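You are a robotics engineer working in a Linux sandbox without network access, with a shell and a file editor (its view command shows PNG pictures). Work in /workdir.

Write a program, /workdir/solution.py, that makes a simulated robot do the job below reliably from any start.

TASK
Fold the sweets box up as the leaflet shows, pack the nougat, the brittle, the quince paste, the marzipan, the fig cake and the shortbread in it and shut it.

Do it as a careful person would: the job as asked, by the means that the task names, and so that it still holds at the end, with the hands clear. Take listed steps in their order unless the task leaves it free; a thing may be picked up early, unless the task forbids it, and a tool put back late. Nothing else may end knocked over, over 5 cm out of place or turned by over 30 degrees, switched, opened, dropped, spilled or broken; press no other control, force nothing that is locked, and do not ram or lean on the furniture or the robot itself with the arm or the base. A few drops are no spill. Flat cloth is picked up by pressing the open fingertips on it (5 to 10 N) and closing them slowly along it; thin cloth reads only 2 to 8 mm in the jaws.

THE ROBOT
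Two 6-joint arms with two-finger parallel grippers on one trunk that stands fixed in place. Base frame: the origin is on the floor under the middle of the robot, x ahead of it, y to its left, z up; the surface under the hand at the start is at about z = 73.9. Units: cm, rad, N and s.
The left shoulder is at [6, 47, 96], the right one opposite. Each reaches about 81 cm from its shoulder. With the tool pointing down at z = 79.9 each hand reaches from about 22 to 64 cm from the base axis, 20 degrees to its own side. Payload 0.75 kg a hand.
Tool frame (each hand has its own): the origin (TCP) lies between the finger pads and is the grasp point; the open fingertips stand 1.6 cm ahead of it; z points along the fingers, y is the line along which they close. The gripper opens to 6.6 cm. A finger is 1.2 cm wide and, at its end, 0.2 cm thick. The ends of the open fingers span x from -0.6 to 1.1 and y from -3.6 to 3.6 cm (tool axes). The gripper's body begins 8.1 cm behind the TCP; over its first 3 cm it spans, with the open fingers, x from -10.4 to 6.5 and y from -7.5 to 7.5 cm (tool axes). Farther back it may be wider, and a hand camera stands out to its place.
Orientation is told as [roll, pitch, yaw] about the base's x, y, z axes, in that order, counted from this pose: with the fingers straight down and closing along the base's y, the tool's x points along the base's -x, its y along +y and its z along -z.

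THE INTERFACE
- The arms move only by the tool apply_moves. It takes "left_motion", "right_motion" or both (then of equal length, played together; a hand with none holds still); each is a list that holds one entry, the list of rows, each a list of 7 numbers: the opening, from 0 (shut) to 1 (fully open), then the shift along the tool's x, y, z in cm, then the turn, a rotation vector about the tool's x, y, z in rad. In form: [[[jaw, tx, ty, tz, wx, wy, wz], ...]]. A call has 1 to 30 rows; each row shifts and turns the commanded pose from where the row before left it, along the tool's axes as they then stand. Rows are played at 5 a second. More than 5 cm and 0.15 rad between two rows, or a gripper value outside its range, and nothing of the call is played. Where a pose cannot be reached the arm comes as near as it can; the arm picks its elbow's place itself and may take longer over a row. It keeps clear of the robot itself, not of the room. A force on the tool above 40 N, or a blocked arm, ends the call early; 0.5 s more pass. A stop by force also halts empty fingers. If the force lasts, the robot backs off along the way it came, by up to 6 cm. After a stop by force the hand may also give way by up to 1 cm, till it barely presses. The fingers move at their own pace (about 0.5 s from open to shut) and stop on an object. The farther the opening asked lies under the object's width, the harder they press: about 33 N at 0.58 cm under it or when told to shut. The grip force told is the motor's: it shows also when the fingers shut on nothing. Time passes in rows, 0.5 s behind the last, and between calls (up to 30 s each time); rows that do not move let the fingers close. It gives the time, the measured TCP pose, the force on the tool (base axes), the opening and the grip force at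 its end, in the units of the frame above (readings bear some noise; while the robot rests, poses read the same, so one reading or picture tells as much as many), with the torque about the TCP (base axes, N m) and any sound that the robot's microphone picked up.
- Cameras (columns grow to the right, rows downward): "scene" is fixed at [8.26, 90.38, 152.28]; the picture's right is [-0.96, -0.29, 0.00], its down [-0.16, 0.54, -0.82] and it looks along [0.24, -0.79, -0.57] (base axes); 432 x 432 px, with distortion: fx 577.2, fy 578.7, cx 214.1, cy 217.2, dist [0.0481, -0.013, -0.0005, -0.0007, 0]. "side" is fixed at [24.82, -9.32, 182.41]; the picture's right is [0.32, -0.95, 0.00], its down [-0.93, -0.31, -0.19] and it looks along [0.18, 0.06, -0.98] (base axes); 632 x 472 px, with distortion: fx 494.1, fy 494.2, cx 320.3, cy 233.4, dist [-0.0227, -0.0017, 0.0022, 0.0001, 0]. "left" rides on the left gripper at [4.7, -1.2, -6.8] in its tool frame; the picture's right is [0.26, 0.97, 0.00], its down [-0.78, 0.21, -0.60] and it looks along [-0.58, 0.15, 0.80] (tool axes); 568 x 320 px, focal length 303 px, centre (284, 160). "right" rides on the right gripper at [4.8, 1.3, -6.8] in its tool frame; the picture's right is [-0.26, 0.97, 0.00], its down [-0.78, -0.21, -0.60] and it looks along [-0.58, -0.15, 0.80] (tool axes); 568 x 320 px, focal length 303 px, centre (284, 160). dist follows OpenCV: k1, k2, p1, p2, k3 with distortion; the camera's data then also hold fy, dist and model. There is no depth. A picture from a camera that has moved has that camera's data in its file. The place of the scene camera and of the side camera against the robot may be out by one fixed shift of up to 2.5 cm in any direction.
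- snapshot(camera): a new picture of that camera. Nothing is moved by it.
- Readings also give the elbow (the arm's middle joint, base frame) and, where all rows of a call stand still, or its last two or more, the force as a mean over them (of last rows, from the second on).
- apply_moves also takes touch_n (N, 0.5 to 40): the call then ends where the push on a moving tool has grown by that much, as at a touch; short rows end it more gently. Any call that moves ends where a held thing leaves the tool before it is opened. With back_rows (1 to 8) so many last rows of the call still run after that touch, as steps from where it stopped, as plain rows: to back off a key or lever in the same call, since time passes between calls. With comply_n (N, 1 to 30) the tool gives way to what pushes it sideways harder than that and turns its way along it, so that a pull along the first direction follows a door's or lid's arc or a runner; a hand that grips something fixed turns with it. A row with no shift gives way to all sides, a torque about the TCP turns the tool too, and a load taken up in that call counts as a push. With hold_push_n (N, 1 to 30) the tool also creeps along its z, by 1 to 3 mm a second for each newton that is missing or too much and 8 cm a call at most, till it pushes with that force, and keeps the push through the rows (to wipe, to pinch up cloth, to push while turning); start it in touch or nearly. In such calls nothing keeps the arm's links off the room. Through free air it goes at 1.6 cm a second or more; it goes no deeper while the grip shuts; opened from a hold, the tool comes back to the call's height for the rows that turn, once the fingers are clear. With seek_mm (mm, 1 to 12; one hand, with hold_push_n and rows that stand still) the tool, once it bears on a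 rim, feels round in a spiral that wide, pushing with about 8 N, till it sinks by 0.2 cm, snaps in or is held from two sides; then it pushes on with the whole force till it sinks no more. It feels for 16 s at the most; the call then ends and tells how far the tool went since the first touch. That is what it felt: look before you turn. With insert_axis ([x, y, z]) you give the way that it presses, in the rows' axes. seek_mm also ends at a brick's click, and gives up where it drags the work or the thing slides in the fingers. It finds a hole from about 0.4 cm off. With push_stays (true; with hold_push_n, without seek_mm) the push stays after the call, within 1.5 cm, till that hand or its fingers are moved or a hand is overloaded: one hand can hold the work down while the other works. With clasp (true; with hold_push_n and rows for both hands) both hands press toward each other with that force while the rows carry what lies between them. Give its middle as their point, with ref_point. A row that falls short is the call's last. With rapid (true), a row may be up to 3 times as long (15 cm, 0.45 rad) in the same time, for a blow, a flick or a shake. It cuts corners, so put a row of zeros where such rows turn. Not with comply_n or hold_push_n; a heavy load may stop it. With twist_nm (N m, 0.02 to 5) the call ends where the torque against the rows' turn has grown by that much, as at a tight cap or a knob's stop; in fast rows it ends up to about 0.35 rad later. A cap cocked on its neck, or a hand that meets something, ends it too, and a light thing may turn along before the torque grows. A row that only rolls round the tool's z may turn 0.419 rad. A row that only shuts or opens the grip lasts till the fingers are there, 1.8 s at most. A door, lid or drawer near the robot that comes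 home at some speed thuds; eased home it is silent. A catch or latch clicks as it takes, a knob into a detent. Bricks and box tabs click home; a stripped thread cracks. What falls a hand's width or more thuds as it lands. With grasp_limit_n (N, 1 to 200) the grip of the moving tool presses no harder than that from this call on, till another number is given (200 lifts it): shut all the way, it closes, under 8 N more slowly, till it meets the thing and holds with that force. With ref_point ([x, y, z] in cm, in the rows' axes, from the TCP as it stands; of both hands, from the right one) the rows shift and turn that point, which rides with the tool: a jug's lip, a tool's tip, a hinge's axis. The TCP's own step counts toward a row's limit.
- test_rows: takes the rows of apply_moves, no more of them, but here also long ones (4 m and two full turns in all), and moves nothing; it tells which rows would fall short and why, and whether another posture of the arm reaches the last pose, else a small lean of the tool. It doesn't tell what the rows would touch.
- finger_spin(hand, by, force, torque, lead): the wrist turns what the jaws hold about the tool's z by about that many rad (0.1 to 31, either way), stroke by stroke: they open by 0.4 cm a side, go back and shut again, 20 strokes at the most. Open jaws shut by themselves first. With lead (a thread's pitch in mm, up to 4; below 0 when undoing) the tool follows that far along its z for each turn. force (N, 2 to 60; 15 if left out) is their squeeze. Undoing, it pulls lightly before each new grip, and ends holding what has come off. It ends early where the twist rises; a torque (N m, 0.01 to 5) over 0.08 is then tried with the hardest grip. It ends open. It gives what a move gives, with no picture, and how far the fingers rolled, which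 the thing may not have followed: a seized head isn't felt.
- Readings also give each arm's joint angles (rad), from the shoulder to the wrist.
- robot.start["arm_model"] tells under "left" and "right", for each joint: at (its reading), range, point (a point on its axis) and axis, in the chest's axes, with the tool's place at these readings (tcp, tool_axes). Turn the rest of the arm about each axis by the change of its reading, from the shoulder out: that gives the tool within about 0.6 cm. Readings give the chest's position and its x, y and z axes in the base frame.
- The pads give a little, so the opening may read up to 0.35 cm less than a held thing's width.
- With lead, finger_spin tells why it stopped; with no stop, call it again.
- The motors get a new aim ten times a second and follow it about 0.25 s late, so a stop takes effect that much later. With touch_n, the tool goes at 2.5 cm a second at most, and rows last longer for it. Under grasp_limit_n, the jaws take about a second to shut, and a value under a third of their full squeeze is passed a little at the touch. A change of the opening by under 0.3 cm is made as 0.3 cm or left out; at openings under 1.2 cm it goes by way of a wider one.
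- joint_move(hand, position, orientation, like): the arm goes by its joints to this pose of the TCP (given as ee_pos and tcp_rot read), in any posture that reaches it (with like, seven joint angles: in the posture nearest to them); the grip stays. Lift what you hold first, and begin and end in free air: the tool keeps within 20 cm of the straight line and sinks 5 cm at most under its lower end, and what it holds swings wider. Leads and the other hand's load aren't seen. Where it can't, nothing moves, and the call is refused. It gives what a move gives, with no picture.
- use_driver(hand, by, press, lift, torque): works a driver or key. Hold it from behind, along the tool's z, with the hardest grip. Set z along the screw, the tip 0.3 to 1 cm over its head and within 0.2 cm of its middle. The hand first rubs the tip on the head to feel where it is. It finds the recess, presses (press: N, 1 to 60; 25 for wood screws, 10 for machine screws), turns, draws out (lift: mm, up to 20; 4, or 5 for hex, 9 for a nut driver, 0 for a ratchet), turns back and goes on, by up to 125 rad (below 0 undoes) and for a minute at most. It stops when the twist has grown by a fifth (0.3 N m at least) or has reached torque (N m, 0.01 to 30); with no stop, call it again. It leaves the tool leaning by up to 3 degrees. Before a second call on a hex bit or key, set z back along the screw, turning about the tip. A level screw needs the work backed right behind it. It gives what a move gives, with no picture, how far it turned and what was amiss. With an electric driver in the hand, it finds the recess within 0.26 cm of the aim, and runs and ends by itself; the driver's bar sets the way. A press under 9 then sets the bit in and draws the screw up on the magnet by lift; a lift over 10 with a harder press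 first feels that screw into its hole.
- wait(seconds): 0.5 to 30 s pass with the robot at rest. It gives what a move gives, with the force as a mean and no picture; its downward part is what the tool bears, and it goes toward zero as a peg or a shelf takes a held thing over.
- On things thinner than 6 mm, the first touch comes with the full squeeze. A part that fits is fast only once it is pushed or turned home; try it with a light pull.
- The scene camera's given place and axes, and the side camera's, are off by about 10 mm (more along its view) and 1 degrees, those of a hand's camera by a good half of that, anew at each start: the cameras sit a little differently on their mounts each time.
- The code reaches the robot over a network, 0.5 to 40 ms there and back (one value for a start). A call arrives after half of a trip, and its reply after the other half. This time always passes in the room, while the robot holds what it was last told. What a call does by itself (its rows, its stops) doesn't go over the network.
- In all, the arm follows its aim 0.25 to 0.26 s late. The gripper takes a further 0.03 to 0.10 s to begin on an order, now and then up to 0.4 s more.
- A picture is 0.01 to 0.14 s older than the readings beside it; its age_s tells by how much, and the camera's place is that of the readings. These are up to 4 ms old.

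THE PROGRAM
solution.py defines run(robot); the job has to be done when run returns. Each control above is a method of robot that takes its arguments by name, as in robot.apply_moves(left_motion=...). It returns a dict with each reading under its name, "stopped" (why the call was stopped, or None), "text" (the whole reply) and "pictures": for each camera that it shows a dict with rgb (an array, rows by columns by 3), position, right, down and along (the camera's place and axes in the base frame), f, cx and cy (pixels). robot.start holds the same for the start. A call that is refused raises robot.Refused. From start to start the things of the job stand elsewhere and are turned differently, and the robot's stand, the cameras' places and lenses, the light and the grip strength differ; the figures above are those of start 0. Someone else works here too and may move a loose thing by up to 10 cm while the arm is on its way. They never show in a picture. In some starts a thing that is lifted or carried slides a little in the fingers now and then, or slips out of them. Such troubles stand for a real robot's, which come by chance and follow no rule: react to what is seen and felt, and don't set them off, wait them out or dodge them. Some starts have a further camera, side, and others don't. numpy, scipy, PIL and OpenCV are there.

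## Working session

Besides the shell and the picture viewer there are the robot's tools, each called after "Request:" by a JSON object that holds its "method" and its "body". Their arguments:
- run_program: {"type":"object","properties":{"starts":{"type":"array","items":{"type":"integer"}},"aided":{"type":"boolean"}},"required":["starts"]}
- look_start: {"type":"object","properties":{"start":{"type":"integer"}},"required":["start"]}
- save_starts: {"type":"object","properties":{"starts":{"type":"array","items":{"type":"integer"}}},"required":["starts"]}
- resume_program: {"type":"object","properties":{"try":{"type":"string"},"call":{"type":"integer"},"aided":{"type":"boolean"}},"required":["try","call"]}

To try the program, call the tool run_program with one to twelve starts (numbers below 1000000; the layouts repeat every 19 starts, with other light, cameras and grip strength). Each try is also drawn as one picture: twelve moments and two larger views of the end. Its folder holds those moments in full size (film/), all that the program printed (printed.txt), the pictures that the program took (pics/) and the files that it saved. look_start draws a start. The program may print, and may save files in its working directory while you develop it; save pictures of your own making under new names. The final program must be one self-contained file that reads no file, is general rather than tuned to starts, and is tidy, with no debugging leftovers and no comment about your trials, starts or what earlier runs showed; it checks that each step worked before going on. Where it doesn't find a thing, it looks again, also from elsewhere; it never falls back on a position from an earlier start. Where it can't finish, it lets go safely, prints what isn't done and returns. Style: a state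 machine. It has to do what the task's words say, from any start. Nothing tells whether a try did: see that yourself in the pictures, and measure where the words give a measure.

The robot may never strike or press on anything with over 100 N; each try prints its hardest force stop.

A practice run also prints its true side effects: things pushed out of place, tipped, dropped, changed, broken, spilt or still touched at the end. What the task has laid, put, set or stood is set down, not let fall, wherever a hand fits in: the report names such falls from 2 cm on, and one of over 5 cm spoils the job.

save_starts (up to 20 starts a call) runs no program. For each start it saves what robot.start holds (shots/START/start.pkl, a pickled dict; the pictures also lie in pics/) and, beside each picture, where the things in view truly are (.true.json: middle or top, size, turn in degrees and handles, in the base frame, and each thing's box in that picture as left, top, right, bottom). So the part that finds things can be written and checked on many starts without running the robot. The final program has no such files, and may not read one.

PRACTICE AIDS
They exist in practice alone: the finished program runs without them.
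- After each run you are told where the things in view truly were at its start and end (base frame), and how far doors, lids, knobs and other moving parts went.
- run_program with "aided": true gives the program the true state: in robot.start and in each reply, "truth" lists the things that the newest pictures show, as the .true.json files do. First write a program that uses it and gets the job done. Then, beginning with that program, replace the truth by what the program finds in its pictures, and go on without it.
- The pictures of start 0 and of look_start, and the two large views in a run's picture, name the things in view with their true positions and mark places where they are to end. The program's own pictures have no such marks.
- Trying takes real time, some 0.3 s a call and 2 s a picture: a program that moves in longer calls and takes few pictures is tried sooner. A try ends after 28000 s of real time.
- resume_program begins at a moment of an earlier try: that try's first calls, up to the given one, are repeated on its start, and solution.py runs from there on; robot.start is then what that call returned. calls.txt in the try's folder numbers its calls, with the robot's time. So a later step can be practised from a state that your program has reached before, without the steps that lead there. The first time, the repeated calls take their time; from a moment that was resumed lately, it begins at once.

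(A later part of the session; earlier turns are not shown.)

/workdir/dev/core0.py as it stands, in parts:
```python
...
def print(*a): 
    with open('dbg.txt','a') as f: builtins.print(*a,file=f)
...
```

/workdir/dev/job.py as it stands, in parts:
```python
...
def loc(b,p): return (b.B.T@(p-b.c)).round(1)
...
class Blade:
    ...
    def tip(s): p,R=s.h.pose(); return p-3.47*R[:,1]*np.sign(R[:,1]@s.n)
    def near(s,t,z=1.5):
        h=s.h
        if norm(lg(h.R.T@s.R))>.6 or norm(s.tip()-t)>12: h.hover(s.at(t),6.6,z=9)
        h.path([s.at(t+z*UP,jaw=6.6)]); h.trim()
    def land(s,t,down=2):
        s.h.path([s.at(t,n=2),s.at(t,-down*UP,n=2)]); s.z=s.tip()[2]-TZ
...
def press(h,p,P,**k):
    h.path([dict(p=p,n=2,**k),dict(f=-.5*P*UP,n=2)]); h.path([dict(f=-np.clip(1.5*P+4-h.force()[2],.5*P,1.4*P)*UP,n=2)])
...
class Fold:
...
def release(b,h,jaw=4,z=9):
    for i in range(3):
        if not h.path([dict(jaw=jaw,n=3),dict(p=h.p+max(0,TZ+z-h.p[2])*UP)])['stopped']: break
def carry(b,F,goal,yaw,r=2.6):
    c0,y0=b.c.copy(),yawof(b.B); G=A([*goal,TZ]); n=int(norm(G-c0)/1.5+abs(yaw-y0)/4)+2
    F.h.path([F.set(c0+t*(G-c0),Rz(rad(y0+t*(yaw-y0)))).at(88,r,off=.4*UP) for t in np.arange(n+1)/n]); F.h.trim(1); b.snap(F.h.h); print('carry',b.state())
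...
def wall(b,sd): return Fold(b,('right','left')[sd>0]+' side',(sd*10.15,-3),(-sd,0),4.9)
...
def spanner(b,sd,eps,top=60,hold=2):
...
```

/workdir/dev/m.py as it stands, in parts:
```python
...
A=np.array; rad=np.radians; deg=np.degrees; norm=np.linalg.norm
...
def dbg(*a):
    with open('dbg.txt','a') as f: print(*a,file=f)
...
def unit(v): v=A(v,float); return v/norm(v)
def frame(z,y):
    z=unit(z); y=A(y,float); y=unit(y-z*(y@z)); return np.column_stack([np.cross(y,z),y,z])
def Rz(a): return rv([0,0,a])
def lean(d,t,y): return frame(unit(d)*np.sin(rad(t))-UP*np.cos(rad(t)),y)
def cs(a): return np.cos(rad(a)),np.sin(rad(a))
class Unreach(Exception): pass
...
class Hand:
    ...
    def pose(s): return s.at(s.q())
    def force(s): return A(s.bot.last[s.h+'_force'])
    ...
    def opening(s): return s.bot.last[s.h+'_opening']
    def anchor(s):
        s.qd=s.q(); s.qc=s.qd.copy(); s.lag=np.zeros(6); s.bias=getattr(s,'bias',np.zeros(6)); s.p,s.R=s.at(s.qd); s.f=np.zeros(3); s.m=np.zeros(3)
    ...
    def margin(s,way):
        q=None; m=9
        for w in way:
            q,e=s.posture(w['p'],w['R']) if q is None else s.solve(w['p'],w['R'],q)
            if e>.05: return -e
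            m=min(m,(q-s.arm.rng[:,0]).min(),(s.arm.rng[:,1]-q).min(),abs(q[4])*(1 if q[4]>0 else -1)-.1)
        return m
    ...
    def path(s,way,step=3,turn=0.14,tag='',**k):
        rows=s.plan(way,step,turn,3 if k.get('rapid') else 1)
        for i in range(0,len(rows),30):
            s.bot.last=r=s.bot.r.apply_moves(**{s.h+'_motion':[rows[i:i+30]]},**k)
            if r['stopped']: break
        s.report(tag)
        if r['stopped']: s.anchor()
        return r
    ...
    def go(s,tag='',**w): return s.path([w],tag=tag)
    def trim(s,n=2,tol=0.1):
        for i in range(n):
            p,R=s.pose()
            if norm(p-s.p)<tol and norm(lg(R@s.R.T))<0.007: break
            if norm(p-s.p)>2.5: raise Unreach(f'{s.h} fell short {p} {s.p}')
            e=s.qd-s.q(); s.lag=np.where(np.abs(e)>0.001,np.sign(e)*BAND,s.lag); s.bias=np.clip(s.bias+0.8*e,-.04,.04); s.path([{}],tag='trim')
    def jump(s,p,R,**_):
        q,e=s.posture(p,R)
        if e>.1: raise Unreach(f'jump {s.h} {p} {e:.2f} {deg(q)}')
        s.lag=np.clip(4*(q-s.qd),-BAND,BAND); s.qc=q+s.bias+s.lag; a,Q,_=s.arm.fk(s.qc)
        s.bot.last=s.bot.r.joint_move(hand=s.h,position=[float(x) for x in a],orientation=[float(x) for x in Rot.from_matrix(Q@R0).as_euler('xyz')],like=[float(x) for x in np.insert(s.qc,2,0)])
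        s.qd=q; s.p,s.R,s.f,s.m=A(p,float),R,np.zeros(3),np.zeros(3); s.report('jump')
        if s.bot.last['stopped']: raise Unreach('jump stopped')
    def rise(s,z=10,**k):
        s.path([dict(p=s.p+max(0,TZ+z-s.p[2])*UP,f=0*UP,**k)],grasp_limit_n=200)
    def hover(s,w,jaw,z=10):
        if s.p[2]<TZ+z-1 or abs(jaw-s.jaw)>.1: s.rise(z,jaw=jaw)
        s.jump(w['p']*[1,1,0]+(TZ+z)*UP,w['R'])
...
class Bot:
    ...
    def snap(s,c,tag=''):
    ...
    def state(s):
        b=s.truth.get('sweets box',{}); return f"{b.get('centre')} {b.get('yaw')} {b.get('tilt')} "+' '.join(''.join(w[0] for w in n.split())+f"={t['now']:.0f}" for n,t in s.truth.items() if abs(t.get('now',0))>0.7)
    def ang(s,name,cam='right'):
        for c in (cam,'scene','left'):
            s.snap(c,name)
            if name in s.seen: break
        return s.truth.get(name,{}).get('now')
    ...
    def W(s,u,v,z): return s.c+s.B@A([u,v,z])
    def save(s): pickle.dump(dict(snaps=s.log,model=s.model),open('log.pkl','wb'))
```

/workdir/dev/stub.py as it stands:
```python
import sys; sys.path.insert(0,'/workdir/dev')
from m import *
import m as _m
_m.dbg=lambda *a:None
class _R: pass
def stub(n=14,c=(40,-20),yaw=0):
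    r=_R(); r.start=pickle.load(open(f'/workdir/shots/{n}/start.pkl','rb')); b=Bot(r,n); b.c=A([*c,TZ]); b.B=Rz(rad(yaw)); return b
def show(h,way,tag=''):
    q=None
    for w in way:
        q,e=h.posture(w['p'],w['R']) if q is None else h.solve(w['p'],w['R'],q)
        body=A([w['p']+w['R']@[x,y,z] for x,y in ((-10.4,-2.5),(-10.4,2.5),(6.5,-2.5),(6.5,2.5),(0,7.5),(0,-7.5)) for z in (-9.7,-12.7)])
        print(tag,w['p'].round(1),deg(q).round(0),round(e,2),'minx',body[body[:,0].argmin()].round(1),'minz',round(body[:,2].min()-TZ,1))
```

View /workdir/runs/055_start17/film.png

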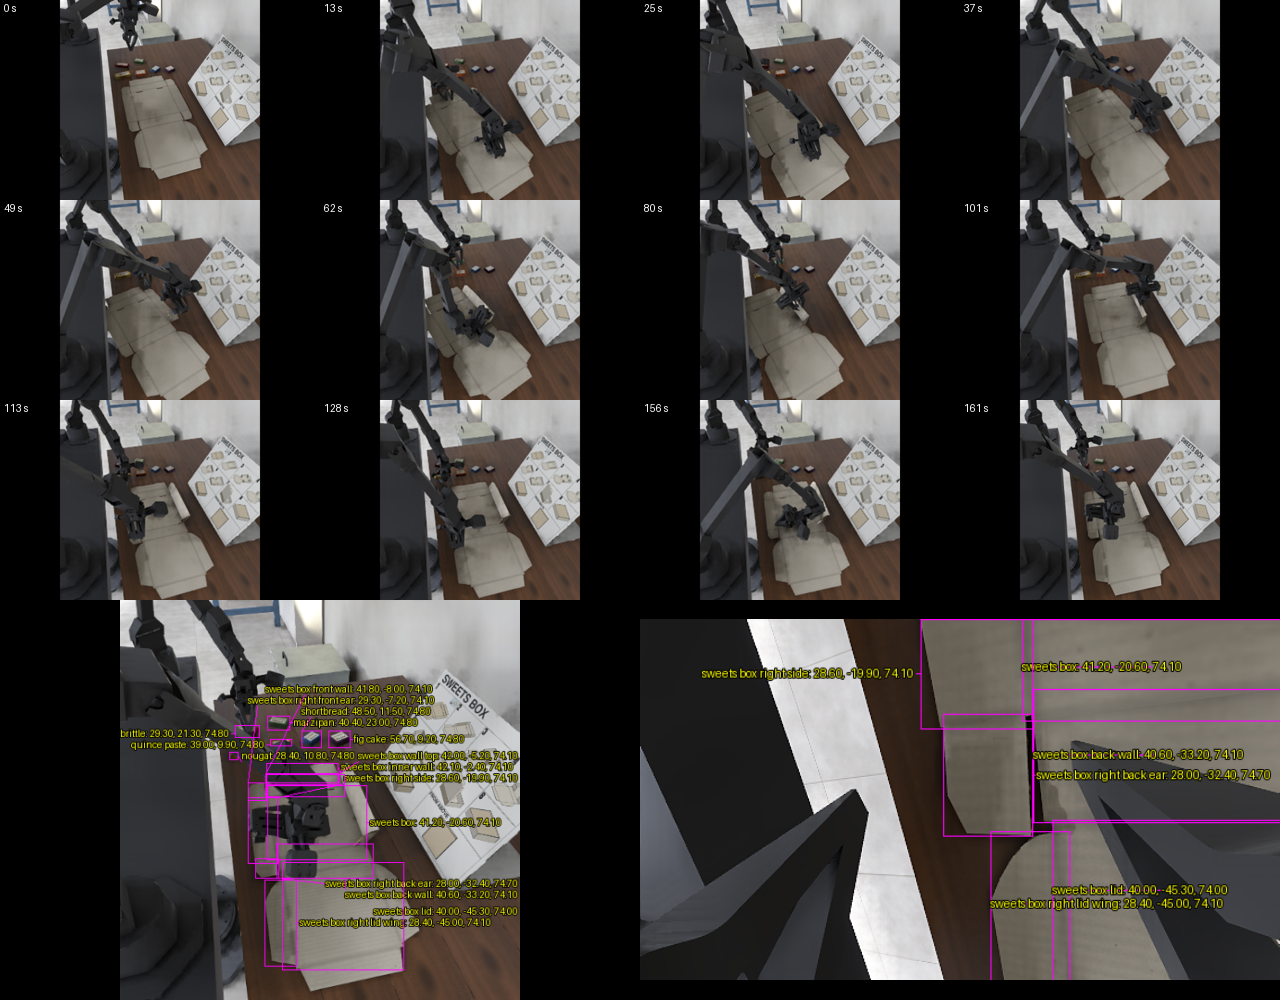

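```bash
cd /workdir
grep -n -B3 -A3 wait runs/055_start17/calls.txt | head -20
cat > solution.py <<'EOF'
import sys,time; sys.path.insert(0,'/workdir/dev')
from job import *
def run(robot):
    b=Bot(robot,17); t=time.time(); b.snap('right'); print(b.state())
    for i in range(4): b.last=robot.wait(seconds=30); b.snap('right'); print(b.state(),b.R.force(),b.R.opening(),round(time.time()-t))
    h=b.R; h.anchor(); release(b,h,6.6,12); b.snap('right'); b.snap('scene'); print(b.state())
    for i in range(2): b.last=robot.wait(seconds=30); b.snap('scene'); b.snap('right'); print(b.state())
    b.save()
EOF
```

```text
73-73 81.7 s snapshot
74-74 84.3 s apply_moves
75-75 84.4 s snapshot
76:76 94.9 s wait
77-77 94.9 s snapshot
78-78 97.5 s apply_moves
79-79 97.5 s snapshot
```

Request:
{"method": "resume_program", "body": {"try": "055_start17", "call": 79, "aided": true}}

```text
start 17: the program ran to its end; ended at 284 s after 18 calls; force stops 0; side effects: none; picture: runs/056_start17/film.png
truly, at the start (base frame, cm): sweets box middle [41.2, -15.1, 74.0], turned -179.0 degrees; nougat middle [28.4, 10.8, 74.8], turned 5.0 degrees; sweets box inside top [41.2, -15.3, 74.2], turned -179.0 degrees; brittle middle [29.3, 21.3, 74.8], turned -24.0 degrees; quince paste middle [39.0, 9.9, 74.8], turned -4.0 degrees; marzipan middle [40.4, 23.0, 74.8], turned -30.0 degrees; fig cake middle [56.7, 9.2, 74.8], turned 20.0 degrees; shortbread middle [48.5, 11.5, 74.8], turned 36.0 degrees; sweets box inner wall middle [40.9, 3.0, 74.0], turned to 0.0 degrees (shut 90.0, open 0.0); sweets box right side middle [28.6, -15.4, 74.0], turned to 0.0 degrees (shut 90.0, open 0.0); sweets box wall top middle [40.9, 0.3, 74.0], turned to -0.0 degrees (shut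 90.0, open 0.0); sweets box right front ear middle [28.4, -2.6, 74.0], turned to -0.0 degrees (shut 90.0, open 0.0); sweets box front wall middle [41.0, -2.5, 74.0], turned to -0.0 degrees (shut 90.0, open 0.0); sweets box right back ear middle [28.8, -27.9, 74.0], turned to 0.0 degrees (shut 90.0, open 0.0); sweets box back wall middle [41.4, -27.8, 74.0], turned to -0.0 degrees (shut 90.0, open 0.0); sweets box left side middle [53.8, -14.9, 74.0], turned to 0.0 degrees (shut 90.0, open 0.0)
truly, at the end (base frame, cm): sweets box middle [32.1, -22.9, 74.1], turned -162.0 degrees; nougat middle [28.4, 10.8, 74.8], turned 5.0 degrees; sweets box inside top [32.2, -23.1, 74.2], turned -162.0 degrees; brittle middle [29.3, 21.3, 74.8], turned -24.0 degrees; quince paste middle [39.0, 9.9, 74.8], turned -4.0 degrees; marzipan middle [40.4, 23.0, 74.8], turned -30.0 degrees; fig cake middle [56.7, 9.2, 74.8], turned 20.0 degrees; shortbread middle [48.5, 11.5, 74.8], turned 36.0 degrees; sweets box left side middle [43.2, -19.4, 76.1], turned to 54.2 degrees (shut 90.0, open 0.0); sweets box left back ear middle [44.7, -30.6, 77.4], turned to 60.2 degrees (shut 90.0, open 0.0); sweets box left front ear middle [39.3, -7.3, 76.0], turned to 0.2 degrees (shut 90.0, open 0.0); sweets box inner wall middle [26.6, -5.6, 74.1], turned to 0.0 degrees (shut 90.0, open 0.0); sweets box wall top middle [27.4, -8.2, 74.1], turned to -0.0 degrees (shut 90.0, open 0.0); sweets box back wall middle [36.0, -35.0, 74.0], turned to -0.0 degrees (shut 90.0, open 0.0); sweets box front wall middle [28.3, -10.9, 74.1], turned to 0.3 degrees (shut 90.0, open 0.0); sweets box left lid wing middle [50.9, -43.3, 74.1], turned to 0.1 degrees (shut 90.0, open 0.0)
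truly, parts that move: sweets box inner wall turns from 90 (shut) to 0 (open) degrees: 0 at the start, 0 to 0.1 on the way, 0 at the end; sweets box right side turns from 90 (shut) to 0 (open) degrees: 0 at the start, 0 to 0.4 on the way, 0.4 at the end; sweets box wall top turns from 90 (shut) to 0 (open) degrees: -0 at the start, -0.1 to -0 on the way, -0 at the end; sweets box right front ear turns from 90 (shut) to 0 (open) degrees: -0 at the start, -0 to -0 on the way, -0 at the end; sweets box front wall turns from 90 (shut) to 0 (open) degrees: -0 at the start, -0 to 0.6 on the way, 0.3 at the end; sweets box right back ear turns from 90 (shut) to 0 (open) degrees: 0 at the start, 0 to 0 on the way, 0 at the end; sweets box back wall turns from 90 (shut) to 0 (open) degrees: -0 at the start, -2.2 to 0.2 on the way, -0 at the end; sweets box left side turns from 90 (shut) to 0 (open) degrees: 0 at the start, 0 to 93.6 on the way, 54.2 at the end
[32.2, -22.9, 74.0] -162.0 0 ls=81 lbe=60
[32.2, -22.9, 74.0] -162.0 0 ls=81 lbe=60 [-2.3 -1.3 11.8] 0.3 73
[32.3, -22.9, 74.0] -162.0 0 ls=81 lbe=60 [-2.4 -0.3 12. ] 0.3 144
[32.3, -22.9, 74.0] -162.0 0 ls=81 lbe=60 [-1.9  0.  11.3] 0.3 208
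[32.3, -22.9, 74.0] -162.0 0 ls=81 lbe=60 [-0.8 -0.5 11.4] 0.3 280
[32.1, -22.9, 74.1] -162.0 0 ls=54 lbe=60
[32.1, -22.9, 74.1] -162.0 0 ls=54 lbe=60
[32.1, -22.9, 74.1] -162.0 0 ls=54 lbe=60
```

```bash
cd /workdir
sed -n 80,88p runs/055_start17/calls.txt
cat >> dev/job.py <<'EOF'
def lpin(b,u,v,P=8,lam=42):
    K=Blade(b.L,-b.B[:,1],lam); t=b.W(u,v,.3); K.near(t,2.5); b.L.path([K.at(t,n=2),K.at(t,-P*UP,n=3)]); return K
def unpin(b):
    b.L.path([dict(f=O,n=2),dict(p=b.L.p+[0,6,9])])
class Ear:
    def __init__(s,b,sd,fb):
        s.b=b; s.sd=sd; s.fb=fb; s.U,s.V=b.B[:,0],b.B[:,1]; s.H=b.W(sd*10.15,fb*9.85,.15); s.sg=1
        s.side=('right','left')[sd>0]+' side'; s.name=('right ','left ')[sd>0]+('back','front')[fb>0]+' ear'
    def at(s,a,e,r,d,tau=None,twist=0,**k):
        w=s.sd*s.U*cs(a)[0]+UP*cs(a)[1]; n=-s.sd*s.U*cs(a)[1]+UP*cs(a)[0]; E=s.fb*s.V*cs(e)[0]+n*cs(e)[1]; N=n*cs(e+twist)[0]-s.fb*s.V*cs(e+twist)[1]
        if tau is None: tau=deg(np.arctan2(E[2],w[2]))
        return dict(p=s.H+r*w+d*E,R=frame(-w*cs(tau)[0]-E*cs(tau)[1],s.sg*N),**k)
    def choose(s,h,way):
        m=[]
        for s.sg in (1,-1): m.append(h.margin(way()))
        s.sg=(1,-1)[int(np.argmax(m))]; dbg('margins',m)
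def overfold(b,sd,a0,e0,top=142,hold=8):
    h=b.R; E=Ear(b,sd,-1); out=[]; t0=deg(np.arctan2(cs(a0)[0]*cs(e0)[1],cs(a0)[1])); r,d=1.4,3.0; ax=-sd*E.V
    flat=lambda:[E.at(a0+t*(88-a0),e0*(1-t),r,d,t0*(1-t),twist=-12*t) for t in np.arange(1,5)/4]
    over=lambda:[E.at(a,0,r,d,0,twist=-12*(a<115),f=-(2+6*(a-90)/50)*UP,m=ax*.4*(a-70)/70) for a in np.linspace(97,top,7)]
    turn=lambda:[E.at(88,e,2.4,3.6,0) for e in np.linspace(20,160,8)]
    E.choose(h,lambda:[E.at(a0,e0,r,d)]+flat()+over()+turn())
    w=E.at(a0,e0,r,d); back=lambda x,**k:dict(p=w['p']-x*w['R'][:,2],R=w['R'],**k)
    h.rise(11,jaw=3.5); h.jump(**back(8)); h.path([back(5)]); h.trim(); h.path([back(0,n=3),dict(jaw=0,n=3)],grasp_limit_n=200); out.append((h.opening(),b.ang(E.name),b.ang(E.side)))
    h.path(flat()); out.append((h.opening(),b.ang(E.name),b.ang(E.side)))
    rr=h.path(over()); out.append((h.opening(),b.ang(E.name),b.ang(E.side),round(h.force()[2]),rr['stopped']))
    b.last=b.r.wait(seconds=hold)
    h.path([E.at(a,0,r,d,0,f=O) for a in np.linspace(top-7,88,8)]); h.path([dict(jaw=1.5)]); h.path([E.at(88,0,2.4,3.6,0,jaw=1.5),dict(jaw=0,n=2)]); out.append((h.opening(),b.ang(E.name),b.ang(E.side)))
    h.path(turn()+[dict(n=5)]); out.append((h.opening(),b.ang(E.name),b.ang(E.side)))
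    h.path([E.at(88,e,2.4,3.6,0) for e in np.linspace(150,85,4)]); release(b,h,2.5); b.snap('right'); print('overfold',*out,b.state())
def turn_ear(b,sd,fb,a0,e0=0):
    h=b.R; E=Ear(b,sd,fb); out=[]
    turn=lambda:[E.at(a0,e,2.4,3.6,0) for e in np.linspace(e0,160,9)]
    E.choose(h,turn); h.rise(11,jaw=3.5); h.jump(**E.at(a0,e0,10,3.6,0)); h.path([E.at(a0,e0,7,3.6,0)]); h.trim(); h.path([E.at(a0,e0,2.4,3.6,0,n=3),dict(jaw=0,n=3)],grasp_limit_n=200); out.append((h.opening(),b.ang(E.name)))
    h.path(turn()+[dict(n=5)]); out.append((h.opening(),b.ang(E.name),b.ang(E.side)))
    h.path([E.at(a0,e,2.4,3.6,0) for e in np.linspace(150,85,4)]); release(b,h,2.5); b.snap('right'); print('turn',*out,b.state())
EOF
cat > solution.py <<'EOF'
import sys,time; sys.path.insert(0,'/workdir/dev')
from job import *
def run(robot):
    b=Bot(robot,17); b.snap('scene'); b.snap('right')
    try:
        lpin(b,-5,17); b.snap('right'); overfold(b,1,b.ang('left side'),b.ang('left back ear')); turn_ear(b,1,1,b.ang('left side')); unpin(b)
    except (Unreach,robot.Refused) as e: print('FAIL',e)
    finally: b.snap('scene'); b.snap('right'); print(b.state()); b.save()
EOF
cat > /tmp/t.py <<'EOF'
import sys; sys.path.insert(0,'/workdir/dev')
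from stub import *
from job import *
for c,yaw,sd in (((41,-22),0,1),((32,-23),18,1),((42,-22),0,-1),((36,-22),0,1)):
    b=stub(17,c,yaw)
    for fb in (-1,1):
        E=Ear(b,sd,fb); m=[]
        for E.sg in (1,-1):
            way=([E.at(54,60,1.4,3),E.at(70,30,1.4,3,15),E.at(88,0,1.4,3,0),E.at(115,0,1.4,3,0),E.at(142,0,1.4,3,0),E.at(115,0,1.4,3,0)] if fb<0 else [])+[E.at(88,e,2.4,3.6,0) for e in (0,40,80,120,160)]
            m.append(round(b.R.margin(way),2))
        print(c,yaw,sd,fb,m)
EOF
python3 /tmp/t.py
```

```text
80 100.9 s apply_moves
81 101.6 s apply_moves
82 101.7 s snapshot
83 104.3 s apply_moves
84 104.3 s snapshot
85 105.2 s joint_move
86 106.2 s apply_moves
87 106.9 s apply_moves
88 107.7 s apply_moves
(41, -22) 0 1 -1 [0.16, -29.95]
(41, -22) 0 1 1 [-0.48, 0.04]
(32, -23) 18 1 -1 [-0.9, -0.32]
(32, -23) 18 1 1 [-2.12, 0.44]
(42, -22) 0 -1 -1 [0.1, -0.84]
(42, -22) 0 -1 1 [-3.59, 0.57]
(36, -22) 0 1 -1 [0.11, -31.53]
(36, -22) 0 1 1 [-13.13, 0.27]
```

Request:
{"method": "resume_program", "body": {"try": "055_start17", "call": 84, "aided": true}}

```text
start 17: the program ran to its end; ended at 148 s after 39 calls; force stops 0; side effects: sweets box inner is still touched; picture: runs/057_start17/film.png
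truly, at the start (base frame, cm): sweets box middle [41.2, -15.1, 74.0], turned -179.0 degrees; nougat middle [28.4, 10.8, 74.8], turned 5.0 degrees; sweets box inside top [41.2, -15.3, 74.2], turned -179.0 degrees; brittle middle [29.3, 21.3, 74.8], turned -24.0 degrees; quince paste middle [39.0, 9.9, 74.8], turned -4.0 degrees; marzipan middle [40.4, 23.0, 74.8], turned -30.0 degrees; fig cake middle [56.7, 9.2, 74.8], turned 20.0 degrees; shortbread middle [48.5, 11.5, 74.8], turned 36.0 degrees; sweets box inner wall middle [40.9, 3.0, 74.0], turned to 0.0 degrees (shut 90.0, open 0.0); sweets box right side middle [28.6, -15.4, 74.0], turned to 0.0 degrees (shut 90.0, open 0.0); sweets box wall top middle [40.9, 0.3, 74.0], turned to -0.0 degrees (shut 90.0, open 0.0); sweets box right front ear middle [28.4, -2.6, 74.0], turned to -0.0 degrees (shut 90.0, open 0.0); sweets box front wall middle [41.0, -2.5, 74.0], turned to -0.0 degrees (shut 90.0, open 0.0); sweets box right back ear middle [28.8, -27.9, 74.0], turned to 0.0 degrees (shut 90.0, open 0.0); sweets box back wall middle [41.4, -27.8, 74.0], turned to -0.0 degrees (shut 90.0, open 0.0); sweets box left side middle [53.8, -14.9, 74.0], turned to 0.0 degrees (shut 90.0, open 0.0)
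truly, at the end (base frame, cm): sweets box middle [40.8, -21.9, 74.1], turned 179.0 degrees; nougat middle [28.4, 10.8, 74.8], turned 5.0 degrees; sweets box inside top [40.8, -22.1, 74.2], turned 179.0 degrees; brittle middle [29.3, 21.3, 74.8], turned -24.0 degrees; quince paste middle [39.0, 9.9, 74.8], turned -4.0 degrees; marzipan middle [40.4, 23.0, 74.8], turned -30.0 degrees; fig cake middle [56.7, 9.2, 74.8], turned 20.0 degrees; shortbread middle [48.5, 11.5, 74.8], turned 36.0 degrees; sweets box wall top middle [40.9, -6.5, 74.1], turned to 0.4 degrees (shut 90.0, open 0.0); sweets box inner wall middle [41.0, -3.8, 74.0], turned to 0.4 degrees (shut 90.0, open 0.0); sweets box front wall middle [40.9, -9.3, 74.1], turned to -1.1 degrees (shut 90.0, open 0.0); sweets box right front ear middle [28.3, -9.0, 74.2], turned to 0.8 degrees (shut 90.0, open 0.0); sweets box left back ear middle [48.5, -32.4, 76.9], turned to 77.7 degrees (shut 90.0, open 0.0); sweets box left side middle [51.3, -22.0, 76.5], turned to 80.7 degrees (shut 90.0, open 0.0); sweets box back wall middle [40.6, -34.5, 74.1], turned to 0.3 degrees (shut 90.0, open 0.0); sweets box left front ear middle [51.5, -9.3, 76.5], turned to -1.1 degrees (shut 90.0, open 0.0)
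truly, parts that move: sweets box inner wall turns from 90 (shut) to 0 (open) degrees: 0 at the start, 0 to 4.3 on the way, 0.4 at the end; sweets box right side turns from 90 (shut) to 0 (open) degrees: 0 at the start, 0 to 0.4 on the way, 0.4 at the end; sweets box wall top turns from 90 (shut) to 0 (open) degrees: -0 at the start, -0.1 to 2.4 on the way, 0.4 at the end; sweets box right front ear turns from 90 (shut) to 0 (open) degrees: -0 at the start, -0 to 0.8 on the way, 0.8 at the end; sweets box front wall turns from 90 (shut) to 0 (open) degrees: -0 at the start, -7.9 to 0.3 on the way, -1.1 at the end; sweets box right back ear turns from 90 (shut) to 0 (open) degrees: 0 at the start, 0 to 0 on the way, 0 at the end; sweets box back wall turns from 90 (shut) to 0 (open) degrees: -0 at the start, -1.9 to 0.3 on the way, 0.3 at the end; sweets box left side turns from 90 (shut) to 0 (open) degrees: 0 at the start, 0 to 136.6 on the way, 80.7 at the end
overfold (0.19, 58.1, 53.8) (0.19, -11.1, 87.5) (0.26, 0.2, 136.2, 15, None) (0.19, -0.7, 87.4) (0.46, 142.0, 79.6) [40.8, -21.9, 74.1] 179.0 0 ls=81 lbe=78 fw=-1 lfe=-1 rfe=1
FAIL jump right [52.8  -8.66 83.92] 5.54 [ 36.61  58.22  30.56   6.1   95.65 126.16]
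[40.8, -21.9, 74.1] 179.0 0 ls=81 lbe=78 fw=-1 lfe=-1 rfe=1
```

```bash
cd /workdir
tail -8 runs/057_start17/calls.txt
cat >> dev/job.py <<'EOF'
def lift_ear(b,sd,pin,N=6,top=32,lam=12):
    h=b.R; nm=('right','left')[sd>0]+' back ear'; V=b.B[:,1]; K=Blade(h,V,lam); w=5.6
    for i in range(3):
        E=b.W(sd*12.7,-15.45,0); d=unit((pin-E)*[1,1,0]); d=d/(d@V)
        K.near(E-.65*V); K.land(E-.65*V,1); z=(K.z+.05)*UP
        h.path([K.at(E-.65*V+z),K.at(E+.5*V+z,n=3),K.at(E+.5*V+z,2*d,n=2)]); T=K.tip()
        h.path([K.at(T,N*d,n=2)]+[K.at(T+w*(1-cs(a)[0])*V+w*cs(a)[1]*UP,N*(1-a/120)*(d*cs(a)[0]-UP*cs(a)[1])) for a in np.linspace(0,top,7)]+[{}])
        t=K.tip()-T; a=b.ang(nm); p=K.tip()
        h.path([K.at(p-.5*V,n=3),K.at(E-1.5*V+(p[2]-TZ)*UP,n=2)]); r=b.ang(nm)
        print(nm,'T',round((T-E)@V,2),round(K.z,2),round(T[2]-TZ,2),'tip',round(t@V,2),round(t[2],2),'a',a,'rest',r)
        if r>6: break
    else: raise Unreach('ear')
    K=Blade(h,V,22); W=lambda v,z:b.W(sd*12.7,v,z)
    h.path([K.at(W(-16.7,.8),n=3),K.at(W(-16.6,.45),n=2)]); h.trim(1); h.path([K.at(W(-14.8,.45),n=2),K.at(W(-12.2,1.3),V,n=2),K.at(W(-10.9,3),1.5*V,n=3),K.at(W(-9.6,3.5),1.5*V,n=2),{}]); a=b.ang(nm)
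    h.path([K.at(W(-15,4)),K.at(W(-17,7))]); r=b.ang(nm); print('scoop',a,r,b.state())
    if r<35: raise Unreach('scoop')
    return r
def erect2(b,F,P=9):
    h=F.h; I=.7*F.D+.15*UP; out=[]; at=lambda rho,o,**k:F.at(90+rho,0,-o/2-.08,I,jaw=o,**k); w=at(0,6.6)
    h.hover(w,6.6); h.go(p=w['p']+4*UP); h.trim(); press(h,w['p'],P)
    h.path([at(0,5.8),at(0,5.1),at(6,5.1),at(12,4.8),at(18,4.8),at(24,4.5)]+[at(24-3*i,o) for i,o in enumerate((4,3.5,3,2.5,2))]+[dict(f=O,n=2),F.at(96,1.2,n=2),dict(jaw=0,n=10)],grasp_limit_n=200); out.append((h.opening(),b.ang(F.name)))
    release(b,h,5); r=b.ang(F.name); print('erect',*out,r,b.state()); return r
def move(b,sd,goal,yaw,a=82):
    F=wall(b,sd); h=b.R; h.hover(F.at(a,2),4); h.path([F.at(a,7)]); h.trim(); h.path([F.at(a,2,n=3),dict(jaw=0,n=3)]); carry(b,F,goal,yaw,2); release(b,h); b.snap('right')
EOF
cat > solution.py <<'EOF'
import sys,time; sys.path.insert(0,'/workdir/dev')
from job import *
def run(robot):
    b=Bot(robot,17); b.snap('scene'); b.snap('right')
    try:
        unpin(b); move(b,1,(39.5,-24.5),8); K=lpin(b,-7,17.5,12); b.snap('right')
        turn_ear(b,1,1,b.ang('left side'))
        r=spanner(b,-1,lift_ear(b,-1,K.tip()))
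        if r<12: raise Unreach('side')
        erect2(b,wall(b,-1)); overfold(b,-1,b.ang('right side'),b.ang('right back ear'))
        unpin(b); lpin(b,7,17.5,10); b.snap('right'); turn_ear(b,-1,1,b.ang('right side')); unpin(b)
    except (Unreach,robot.Refused) as e: print('FAIL',e)
    finally: b.snap('scene'); b.snap('right'); print(b.state()); b.save()
EOF
```

```text
116 141.6 s snapshot
117 144.3 s apply_moves
118 146.7 s apply_moves
119 146.7 s snapshot
120 146.8 s snapshot
121 148.0 s apply_moves
122 148.1 s snapshot
123 148.1 s snapshot
```

Request:
{"method": "resume_program", "body": {"try": "057_start17", "call": 123, "aided": true}}

```text
start 17: the program ran to its end; ended at 169 s after 25 calls; force stops 0; side effects: sweets box inner is still touched; picture: runs/058_start17/film.png
truly, at the start (base frame, cm): sweets box middle [41.2, -15.1, 74.0], turned -179.0 degrees; nougat middle [28.4, 10.8, 74.8], turned 5.0 degrees; sweets box inside top [41.2, -15.3, 74.2], turned -179.0 degrees; brittle middle [29.3, 21.3, 74.8], turned -24.0 degrees; quince paste middle [39.0, 9.9, 74.8], turned -4.0 degrees; marzipan middle [40.4, 23.0, 74.8], turned -30.0 degrees; fig cake middle [56.7, 9.2, 74.8], turned 20.0 degrees; shortbread middle [48.5, 11.5, 74.8], turned 36.0 degrees; sweets box inner wall middle [40.9, 3.0, 74.0], turned to 0.0 degrees (shut 90.0, open 0.0); sweets box right side middle [28.6, -15.4, 74.0], turned to 0.0 degrees (shut 90.0, open 0.0); sweets box wall top middle [40.9, 0.3, 74.0], turned to -0.0 degrees (shut 90.0, open 0.0); sweets box right front ear middle [28.4, -2.6, 74.0], turned to -0.0 degrees (shut 90.0, open 0.0); sweets box front wall middle [41.0, -2.5, 74.0], turned to -0.0 degrees (shut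 90.0, open 0.0); sweets box right back ear middle [28.8, -27.9, 74.0], turned to 0.0 degrees (shut 90.0, open 0.0); sweets box back wall middle [41.4, -27.8, 74.0], turned to -0.0 degrees (shut 90.0, open 0.0); sweets box left side middle [53.8, -14.9, 74.0], turned to 0.0 degrees (shut 90.0, open 0.0)
truly, at the end (base frame, cm): sweets box middle [39.1, -23.4, 74.1], turned -172.0 degrees; nougat middle [28.4, 10.8, 74.8], turned 5.0 degrees; sweets box inside top [39.2, -23.6, 74.2], turned -172.0 degrees; brittle middle [29.3, 21.3, 74.8], turned -24.0 degrees; quince paste middle [39.0, 9.9, 74.8], turned -4.0 degrees; marzipan middle [40.4, 23.0, 74.8], turned -30.0 degrees; fig cake middle [56.7, 9.2, 74.8], turned 20.0 degrees; shortbread middle [48.5, 11.5, 74.8], turned 36.0 degrees; sweets box wall top middle [37.0, -8.1, 74.0], turned to 0.0 degrees (shut 90.0, open 0.0); sweets box inner wall middle [36.6, -5.4, 74.0], turned to 0.0 degrees (shut 90.0, open 0.0); sweets box right front ear middle [24.9, -12.5, 74.1], turned to 0.8 degrees (shut 90.0, open 0.0); sweets box front wall middle [37.4, -10.9, 74.0], turned to 0.0 degrees (shut 90.0, open 0.0); sweets box left side middle [49.6, -21.9, 76.5], turned to 80.7 degrees (shut 90.0, open 0.0); sweets box left back ear middle [48.4, -32.6, 76.9], turned to 77.6 degrees (shut 90.0, open 0.0); sweets box left front ear middle [47.9, -9.3, 76.5], turned to -1.1 degrees (shut 90.0, open 0.0); sweets box right side middle [26.6, -25.1, 74.1], turned to 0.4 degrees (shut 90.0, open 0.0)
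truly, parts that move: sweets box inner wall turns from 90 (shut) to 0 (open) degrees: 0 at the start, 0 to 4.3 on the way, 0 at the end; sweets box right side turns from 90 (shut) to 0 (open) degrees: 0 at the start, 0 to 0.4 on the way, 0.4 at the end; sweets box wall top turns from 90 (shut) to 0 (open) degrees: -0 at the start, -0.1 to 2.4 on the way, 0 at the end; sweets box right front ear turns from 90 (shut) to 0 (open) degrees: -0 at the start, -0 to 0.8 on the way, 0.8 at the end; sweets box front wall turns from 90 (shut) to 0 (open) degrees: -0 at the start, -7.9 to 0.3 on the way, 0 at the end; sweets box right back ear turns from 90 (shut) to 0 (open) degrees: 0 at the start, 0 to 0 on the way, 0 at the end; sweets box back wall turns from 90 (shut) to 0 (open) degrees: -0 at the start, -1.9 to 0.3 on the way, -0.1 at the end; sweets box left side turns from 90 (shut) to 0 (open) degrees: 0 at the start, 0 to 136.6 on the way, 80.7 at the end
carry [39.1, -23.4, 74.1] -172.0 0 rfe=1 lbe=78 ls=88 lfe=-1
FAIL jump right [48.88 -8.44 83.92] 4.86 [ 39.42  69.72  12.09   5.78 106.29 120.94]
[39.1, -23.4, 74.1] -172.0 0 rfe=1 lbe=78 ls=81 lfe=-1
```

```bash
cd /workdir; cat > solution.py <<'EOF'
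import sys,time; sys.path.insert(0,'/workdir/dev')
from job import *
def run(robot):
    b=Bot(robot,17); b.snap('scene'); b.snap('right')
    try:
        unpin(b); move(b,1,(35.5,-25.5),10); K=lpin(b,-5,18,8); b.snap('right')
        turn_ear(b,1,1,86); unpin(b); move(b,1,(41.5,-22),0); K=lpin(b,-7,17.5,12); b.snap('right')
        r=spanner(b,-1,lift_ear(b,-1,K.tip()))
        if r<12: raise Unreach('side')
        erect2(b,wall(b,-1)); overfold(b,-1,b.ang('right side'),b.ang('right back ear'))
        unpin(b); lpin(b,7,17.5,8); b.snap('right'); turn_ear(b,-1,1,88); unpin(b)
    except (Unreach,robot.Refused) as e: print('FAIL',e)
    finally: b.snap('scene'); b.snap('right'); print(b.state()); b.save()
EOF
```

```text
(no output)
```

Request:
{"method": "resume_program", "body": {"try": "057_start17", "call": 123, "aided": true}}

```text
start 17: the program ran to its end; ended at 329 s after 140 calls; force stops 0; side effects: none; picture: runs/059_start17/film.png
truly, at the start (base frame, cm): sweets box middle [41.2, -15.1, 74.0], turned -179.0 degrees; nougat middle [28.4, 10.8, 74.8], turned 5.0 degrees; sweets box inside top [41.2, -15.3, 74.2], turned -179.0 degrees; brittle middle [29.3, 21.3, 74.8], turned -24.0 degrees; quince paste middle [39.0, 9.9, 74.8], turned -4.0 degrees; marzipan middle [40.4, 23.0, 74.8], turned -30.0 degrees; fig cake middle [56.7, 9.2, 74.8], turned 20.0 degrees; shortbread middle [48.5, 11.5, 74.8], turned 36.0 degrees; sweets box inner wall middle [40.9, 3.0, 74.0], turned to 0.0 degrees (shut 90.0, open 0.0); sweets box right side middle [28.6, -15.4, 74.0], turned to 0.0 degrees (shut 90.0, open 0.0); sweets box wall top middle [40.9, 0.3, 74.0], turned to -0.0 degrees (shut 90.0, open 0.0); sweets box right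 front ear middle [28.4, -2.6, 74.0], turned to -0.0 degrees (shut 90.0, open 0.0); sweets box front wall middle [41.0, -2.5, 74.0], turned to -0.0 degrees (shut 90.0, open 0.0); sweets box right back ear middle [28.8, -27.9, 74.0], turned to 0.0 degrees (shut 90.0, open 0.0); sweets box back wall middle [41.4, -27.8, 74.0], turned to -0.0 degrees (shut 90.0, open 0.0); sweets box left side middle [53.8, -14.9, 74.0], turned to 0.0 degrees (shut 90.0, open 0.0)
truly, at the end (base frame, cm): sweets box middle [43.7, -20.8, 74.1], turned -175.0 degrees; nougat middle [28.4, 10.8, 74.8], turned 5.0 degrees; sweets box inside top [43.7, -21.0, 74.2], turned -175.0 degrees; brittle middle [29.3, 21.3, 74.8], turned -24.0 degrees; quince paste middle [39.0, 9.9, 74.8], turned -4.0 degrees; marzipan middle [40.4, 23.0, 74.8], turned -30.0 degrees; fig cake middle [56.7, 9.2, 74.8], turned 20.0 degrees; shortbread middle [48.5, 11.5, 74.8], turned 36.0 degrees; sweets box right front ear middle [31.1, -9.3, 76.3], turned to -17.9 degrees (shut 90.0, open 0.0); sweets box front wall middle [42.5, -8.3, 74.1], turned to -0.1 degrees (shut 90.0, open 0.0); sweets box wall top middle [42.2, -5.5, 74.1], turned to -0.1 degrees (shut 90.0, open 0.0); sweets box right side middle [33.1, -21.8, 76.5], turned to 80.0 degrees (shut 90.0, open 0.0); sweets box inner wall middle [42.0, -2.8, 74.1], turned to 0.2 degrees (shut 90.0, open 0.0); sweets box left front ear middle [50.4, -9.9, 76.9], turned to 81.2 degrees (shut 90.0, open 0.0); sweets box left side middle [54.2, -19.9, 76.5], turned to 80.7 degrees (shut 90.0, open 0.0); sweets box right back ear middle [36.7, -31.8, 76.9], turned to 81.4 degrees (shut 90.0, open 0.0)
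truly, parts that move: sweets box inner wall turns from 90 (shut) to 0 (open) degrees: 0 at the start, 0 to 2.2 on the way, 0.2 at the end; sweets box right side turns from 90 (shut) to 0 (open) degrees: 0 at the start, 0 to 135.6 on the way, 80 at the end; sweets box wall top turns from 90 (shut) to 0 (open) degrees: -0 at the start, -0.2 to 1.3 on the way, -0.1 at the end; sweets box right front ear turns from 90 (shut) to 0 (open) degrees: -0 at the start, -38.1 to 0.8 on the way, -17.9 at the end; sweets box front wall turns from 90 (shut) to 0 (open) degrees: -0 at the start, -2.9 to 1.5 on the way, -0.1 at the end; sweets box right back ear turns from 90 (shut) to 0 (open) degrees: 0 at the start, -13 to 149.8 on the way, 81.4 at the end; sweets box back wall turns from 90 (shut) to 0 (open) degrees: -0 at the start, -1.9 to 0.3 on the way, 0.2 at the end; sweets box left side turns from 90 (shut) to 0 (open) degrees: 0 at the start, 0 to 87.8 on the way, 80.7 at the end
carry [35.3, -24.4, 74.1] -170.0 0 rfe=1 lbe=78 ls=88 lfe=-1
turn (0.19, 0.6) (0.34, 150.2, 82.4) [35.3, -24.5, 74.1] -170.0 0 lbe=78 ls=81 lfe=82
carry [41.6, -22.0, 74.2] -180.0 1 lbe=78 ls=87 bw=-1 lfe=82
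right back ear T -0.26 0.07 0.06 tip 1.44 3.16 a 41.5 rest 16.6
scoop 103.3 50.8 [41.6, -22.0, 74.1] 180.0 0 lbe=78 ls=81 lfe=81 rbe=51
spanner -1 (4.24, -0.0, '[41.6, -22.0, 74.1] 180.0 0 lbe=78 ls=81 lfe=81 rbe=51') (4.26, 59.1, '[41.5, -22.1, 74.1] 180.0 0 lbe=78 ls=81 lfe=81 rs=59 rbe=70') 21.5 22.4 [41.5, -22.1, 74.1] 180.0 0 lbe=78 ls=81 lfe=81 rs=22 rbe=51
erect (2.18, 38.2) 29.6 [43.6, -21.0, 74.1] -175.0 0 lbe=78 ls=81 lfe=81 rs=30 rbe=51
overfold (0.19, 50.3, 29.6) (0.21, -13.0, 86.9) (0.27, 0.2, 134.8, 13, None) (0.19, -0.0, 87.3) (0.35, 149.8, 80.7) [43.6, -21.0, 74.1] -175.0 0 fw=-1 rfe=-20 lbe=78 ls=81 lfe=81 rs=80 rbe=82
turn (0.0, -17.9) (0.0, -17.9, 80.0) [43.7, -20.9, 74.1] -175.0 0 rfe=-18 lbe=78 ls=81 lfe=81 rs=80 rbe=81
[43.7, -20.8, 74.1] -175.0 0 rfe=-18 lbe=78 ls=81 lfe=81 rs=80 rbe=81
```

```bash
cd /workdir
tail -3 runs/059_start17/calls.txt
cat >> dev/job.py <<'EOF'
def chain(f,S,s):
    e=lambda a:A(cs(a)); return A([10.15,.15])+4.9*e(f)+.6*e(f+S/2)+s*e(f+S)-.15*e(f+S+90),e(f+S+90)
def rpin(b,u,v,P=14,tilt=28):
    h=b.R; R=lean(b.B[:,1],tilt,b.B[:,0]); R=R if R[:,0]@b.B[:,1]>0 else R@Rz(np.pi); p=b.W(u,v,.3+.5*cs(tilt)[1])
    h.hover(dict(p=p,R=R),0,12); h.go(p=p+4*UP); h.trim(); press(h,p,P)
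def enter(b,sd,goal,yaw,u=-2):
    F=Fold(b,'',(sd*10.15,3),(-sd,0),4.9); h=b.R; h.hover(F.at(85,2),4); h.path([F.at(85,7)]); h.trim(); h.path([F.at(85,2,n=3),dict(jaw=0,n=3)]); carry(b,F,goal,yaw,2)
    V=b.B[:,1]; K=Blade(b.L,-V,48); K.near(b.W(u,23.5,0),2); h.path([F.at(88,2,off=4.5*UP,n=4)]); b.snap('left'); print('lifted',[(n,b.seen[n]['centre']) for n in ('sweets box','inner wall') if n in b.seen])
    b.L.path([K.at(b.W(u,22,.8)),K.at(b.W(u,18,.8),n=3)]); h.path([F.at(88,2,off=1*UP,n=4)]); release(b,h); b.snap('right'); print('enter',b.state()); return K
def curl(b,K,u=-2):
    h=b.L; V=b.B[:,1]; out=[]
    for fs in ((15,25,35,45,55),(65,75,85,90,90)):
        way=[]
        for f in fs:
            (v,z),(nv,nz)=chain(f,.6*f,3.0); way.append(K.at(b.W(u,v,z),(2+f/40)*(nv*V+nz*UP)))
        h.path(way); b.snap('left'); out.append((loc(b,K.tip()),h.force().round(),b.state()))
    h.path([K.at(b.W(u,13,9),n=4),K.at(b.W(u,21,9),n=3)]); b.snap('left'); print('curl',*out,b.state(),sep='\n ')
def fork(b,u=-2):
    h=b.L; V=b.B[:,1]; c,B=b.c.copy(),b.B.copy()
    def at(v,z,lam,o,fv=0,fz=0,**k):
        K=Blade(h,-V,lam); f=fv*V+fz*UP; r=o/2*K.n
        return dict(p=c+B@[u,v,z]-r,R=K.R,jaw=o,f=f,m=np.cross(r,f)/100,**k)
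    h.path([at(19,8,35,4.6)]); h.trim()
    for way in ([at(13.5,8,35,4.6,n=2),at(10.6,8.3,35,4.6,-3,-1,n=2),at(8.6,8,35,4.6,-4,-3,n=2),at(7,7.3,35,4.6,-4,-5,n=2)],[at(6.4,5.6,25,4.5,-2,-8,n=3)],[at(6.7,3.8,12,3.9,0,-9,n=3)],[at(7.2,2,2,3.3,0,-7,n=3)],[at(7.8,1.2,0,2.7,0,-3,n=2),at(8.6,1.1,-2,1.9,0,-1,n=2),at(9.4,1.1,-3,.9,0,-1,n=2),dict(jaw=0,n=5)]):
        r=h.path(way,grasp_limit_n=200); b.snap('left'); print('fork',loc(b,h.pose()[0]),h.force().round(),h.opening(),b.last['left_finger_force'],b.state(),r['stopped'],[l for l in r['text'].split('\n') if 'sound' in l or 'click' in l])
    b.snap('scene'); release(b,h,4,10); b.snap('left'); print('released',b.state())
EOF
cat > solution.py <<'EOF'
import sys,time; sys.path.insert(0,'/workdir/dev')
from job import *
def run(robot):
    b=Bot(robot,17); b.snap('scene'); b.snap('right')
    try:
        lpin(b,4,18,8); b.snap('right'); turn_ear(b,-1,1,88,-18); unpin(b)
        K=enter(b,1,(35,-15),0); rpin(b,-2,-2.5); b.snap('left'); curl(b,K); fork(b); b.R.rise(12)
    except (Unreach,robot.Refused) as e: print('FAIL',e)
    finally: b.snap('scene'); b.snap('right'); print(b.state()); b.save()
EOF
cat > /tmp/t.py <<'EOF'
import sys; sys.path.insert(0,'/workdir/dev')
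from stub import *
from job import *
b=stub(17,(35,-15),0)
for u in (-2,-4):
  K=Blade(b.L,-b.B[:,1],-3); show(b.L,[dict(p=b.W(u,9.85,1.1),R=K.R)])
F=Fold(b,'',(10.15,3),(-1,0),4.9); show(b.R,[F.at(88,2,off=4.5*UP)])
b=stub(17,(43.7,-20.8),5); F=Fold(b,'',(10.15,3),(-1,0),4.9); show(b.R,[F.at(85,9),F.at(85,2)])
EOF
python3 /tmp/t.py
```

```text
261 329.4 s apply_moves
262 329.4 s snapshot
263 329.4 s snapshot
 [33.  -5.2 75. ] [64. 68. 31. -1. 80. 63.] 0.0 minx [26.5 -8.2 84.6] minz 10.4
 [31.  -5.2 75. ] [66. 64. 39. -1. 76. 65.] 0.0 minx [24.5 -8.2 84.6] minz 10.4
 [ 45.2 -12.   80.5] [ 41.  45.  66.   2.  71. -51.] 0.0 minx [ 38.1 -12.   90.5] minz 16.1
 [ 54.3 -16.9  83. ] [ 31.  59.  34.   3.  92. -66.] 0.0 minx [ 47.7 -17.4  93.3] minz 18.1
 [ 53.7 -16.9  76. ] [ 31.  62.  43.   3.  80. -66.] 0.0 minx [ 47.1 -17.5  86.4] minz 11.2
```

```bash
cd /workdir; sed -i 's/,u=-2)/,u=-4)/' dev/job.py; sed -i 's/rpin(b,-2,-2.5)/rpin(b,-2,-2.5)/' solution.py; grep -n "u=-4" dev/job.py | cut -c1-60
```

```text
173:def enter(b,sd,goal,yaw,u=-4):
177:def curl(b,K,u=-4):
185:def fork(b,u=-4):
```

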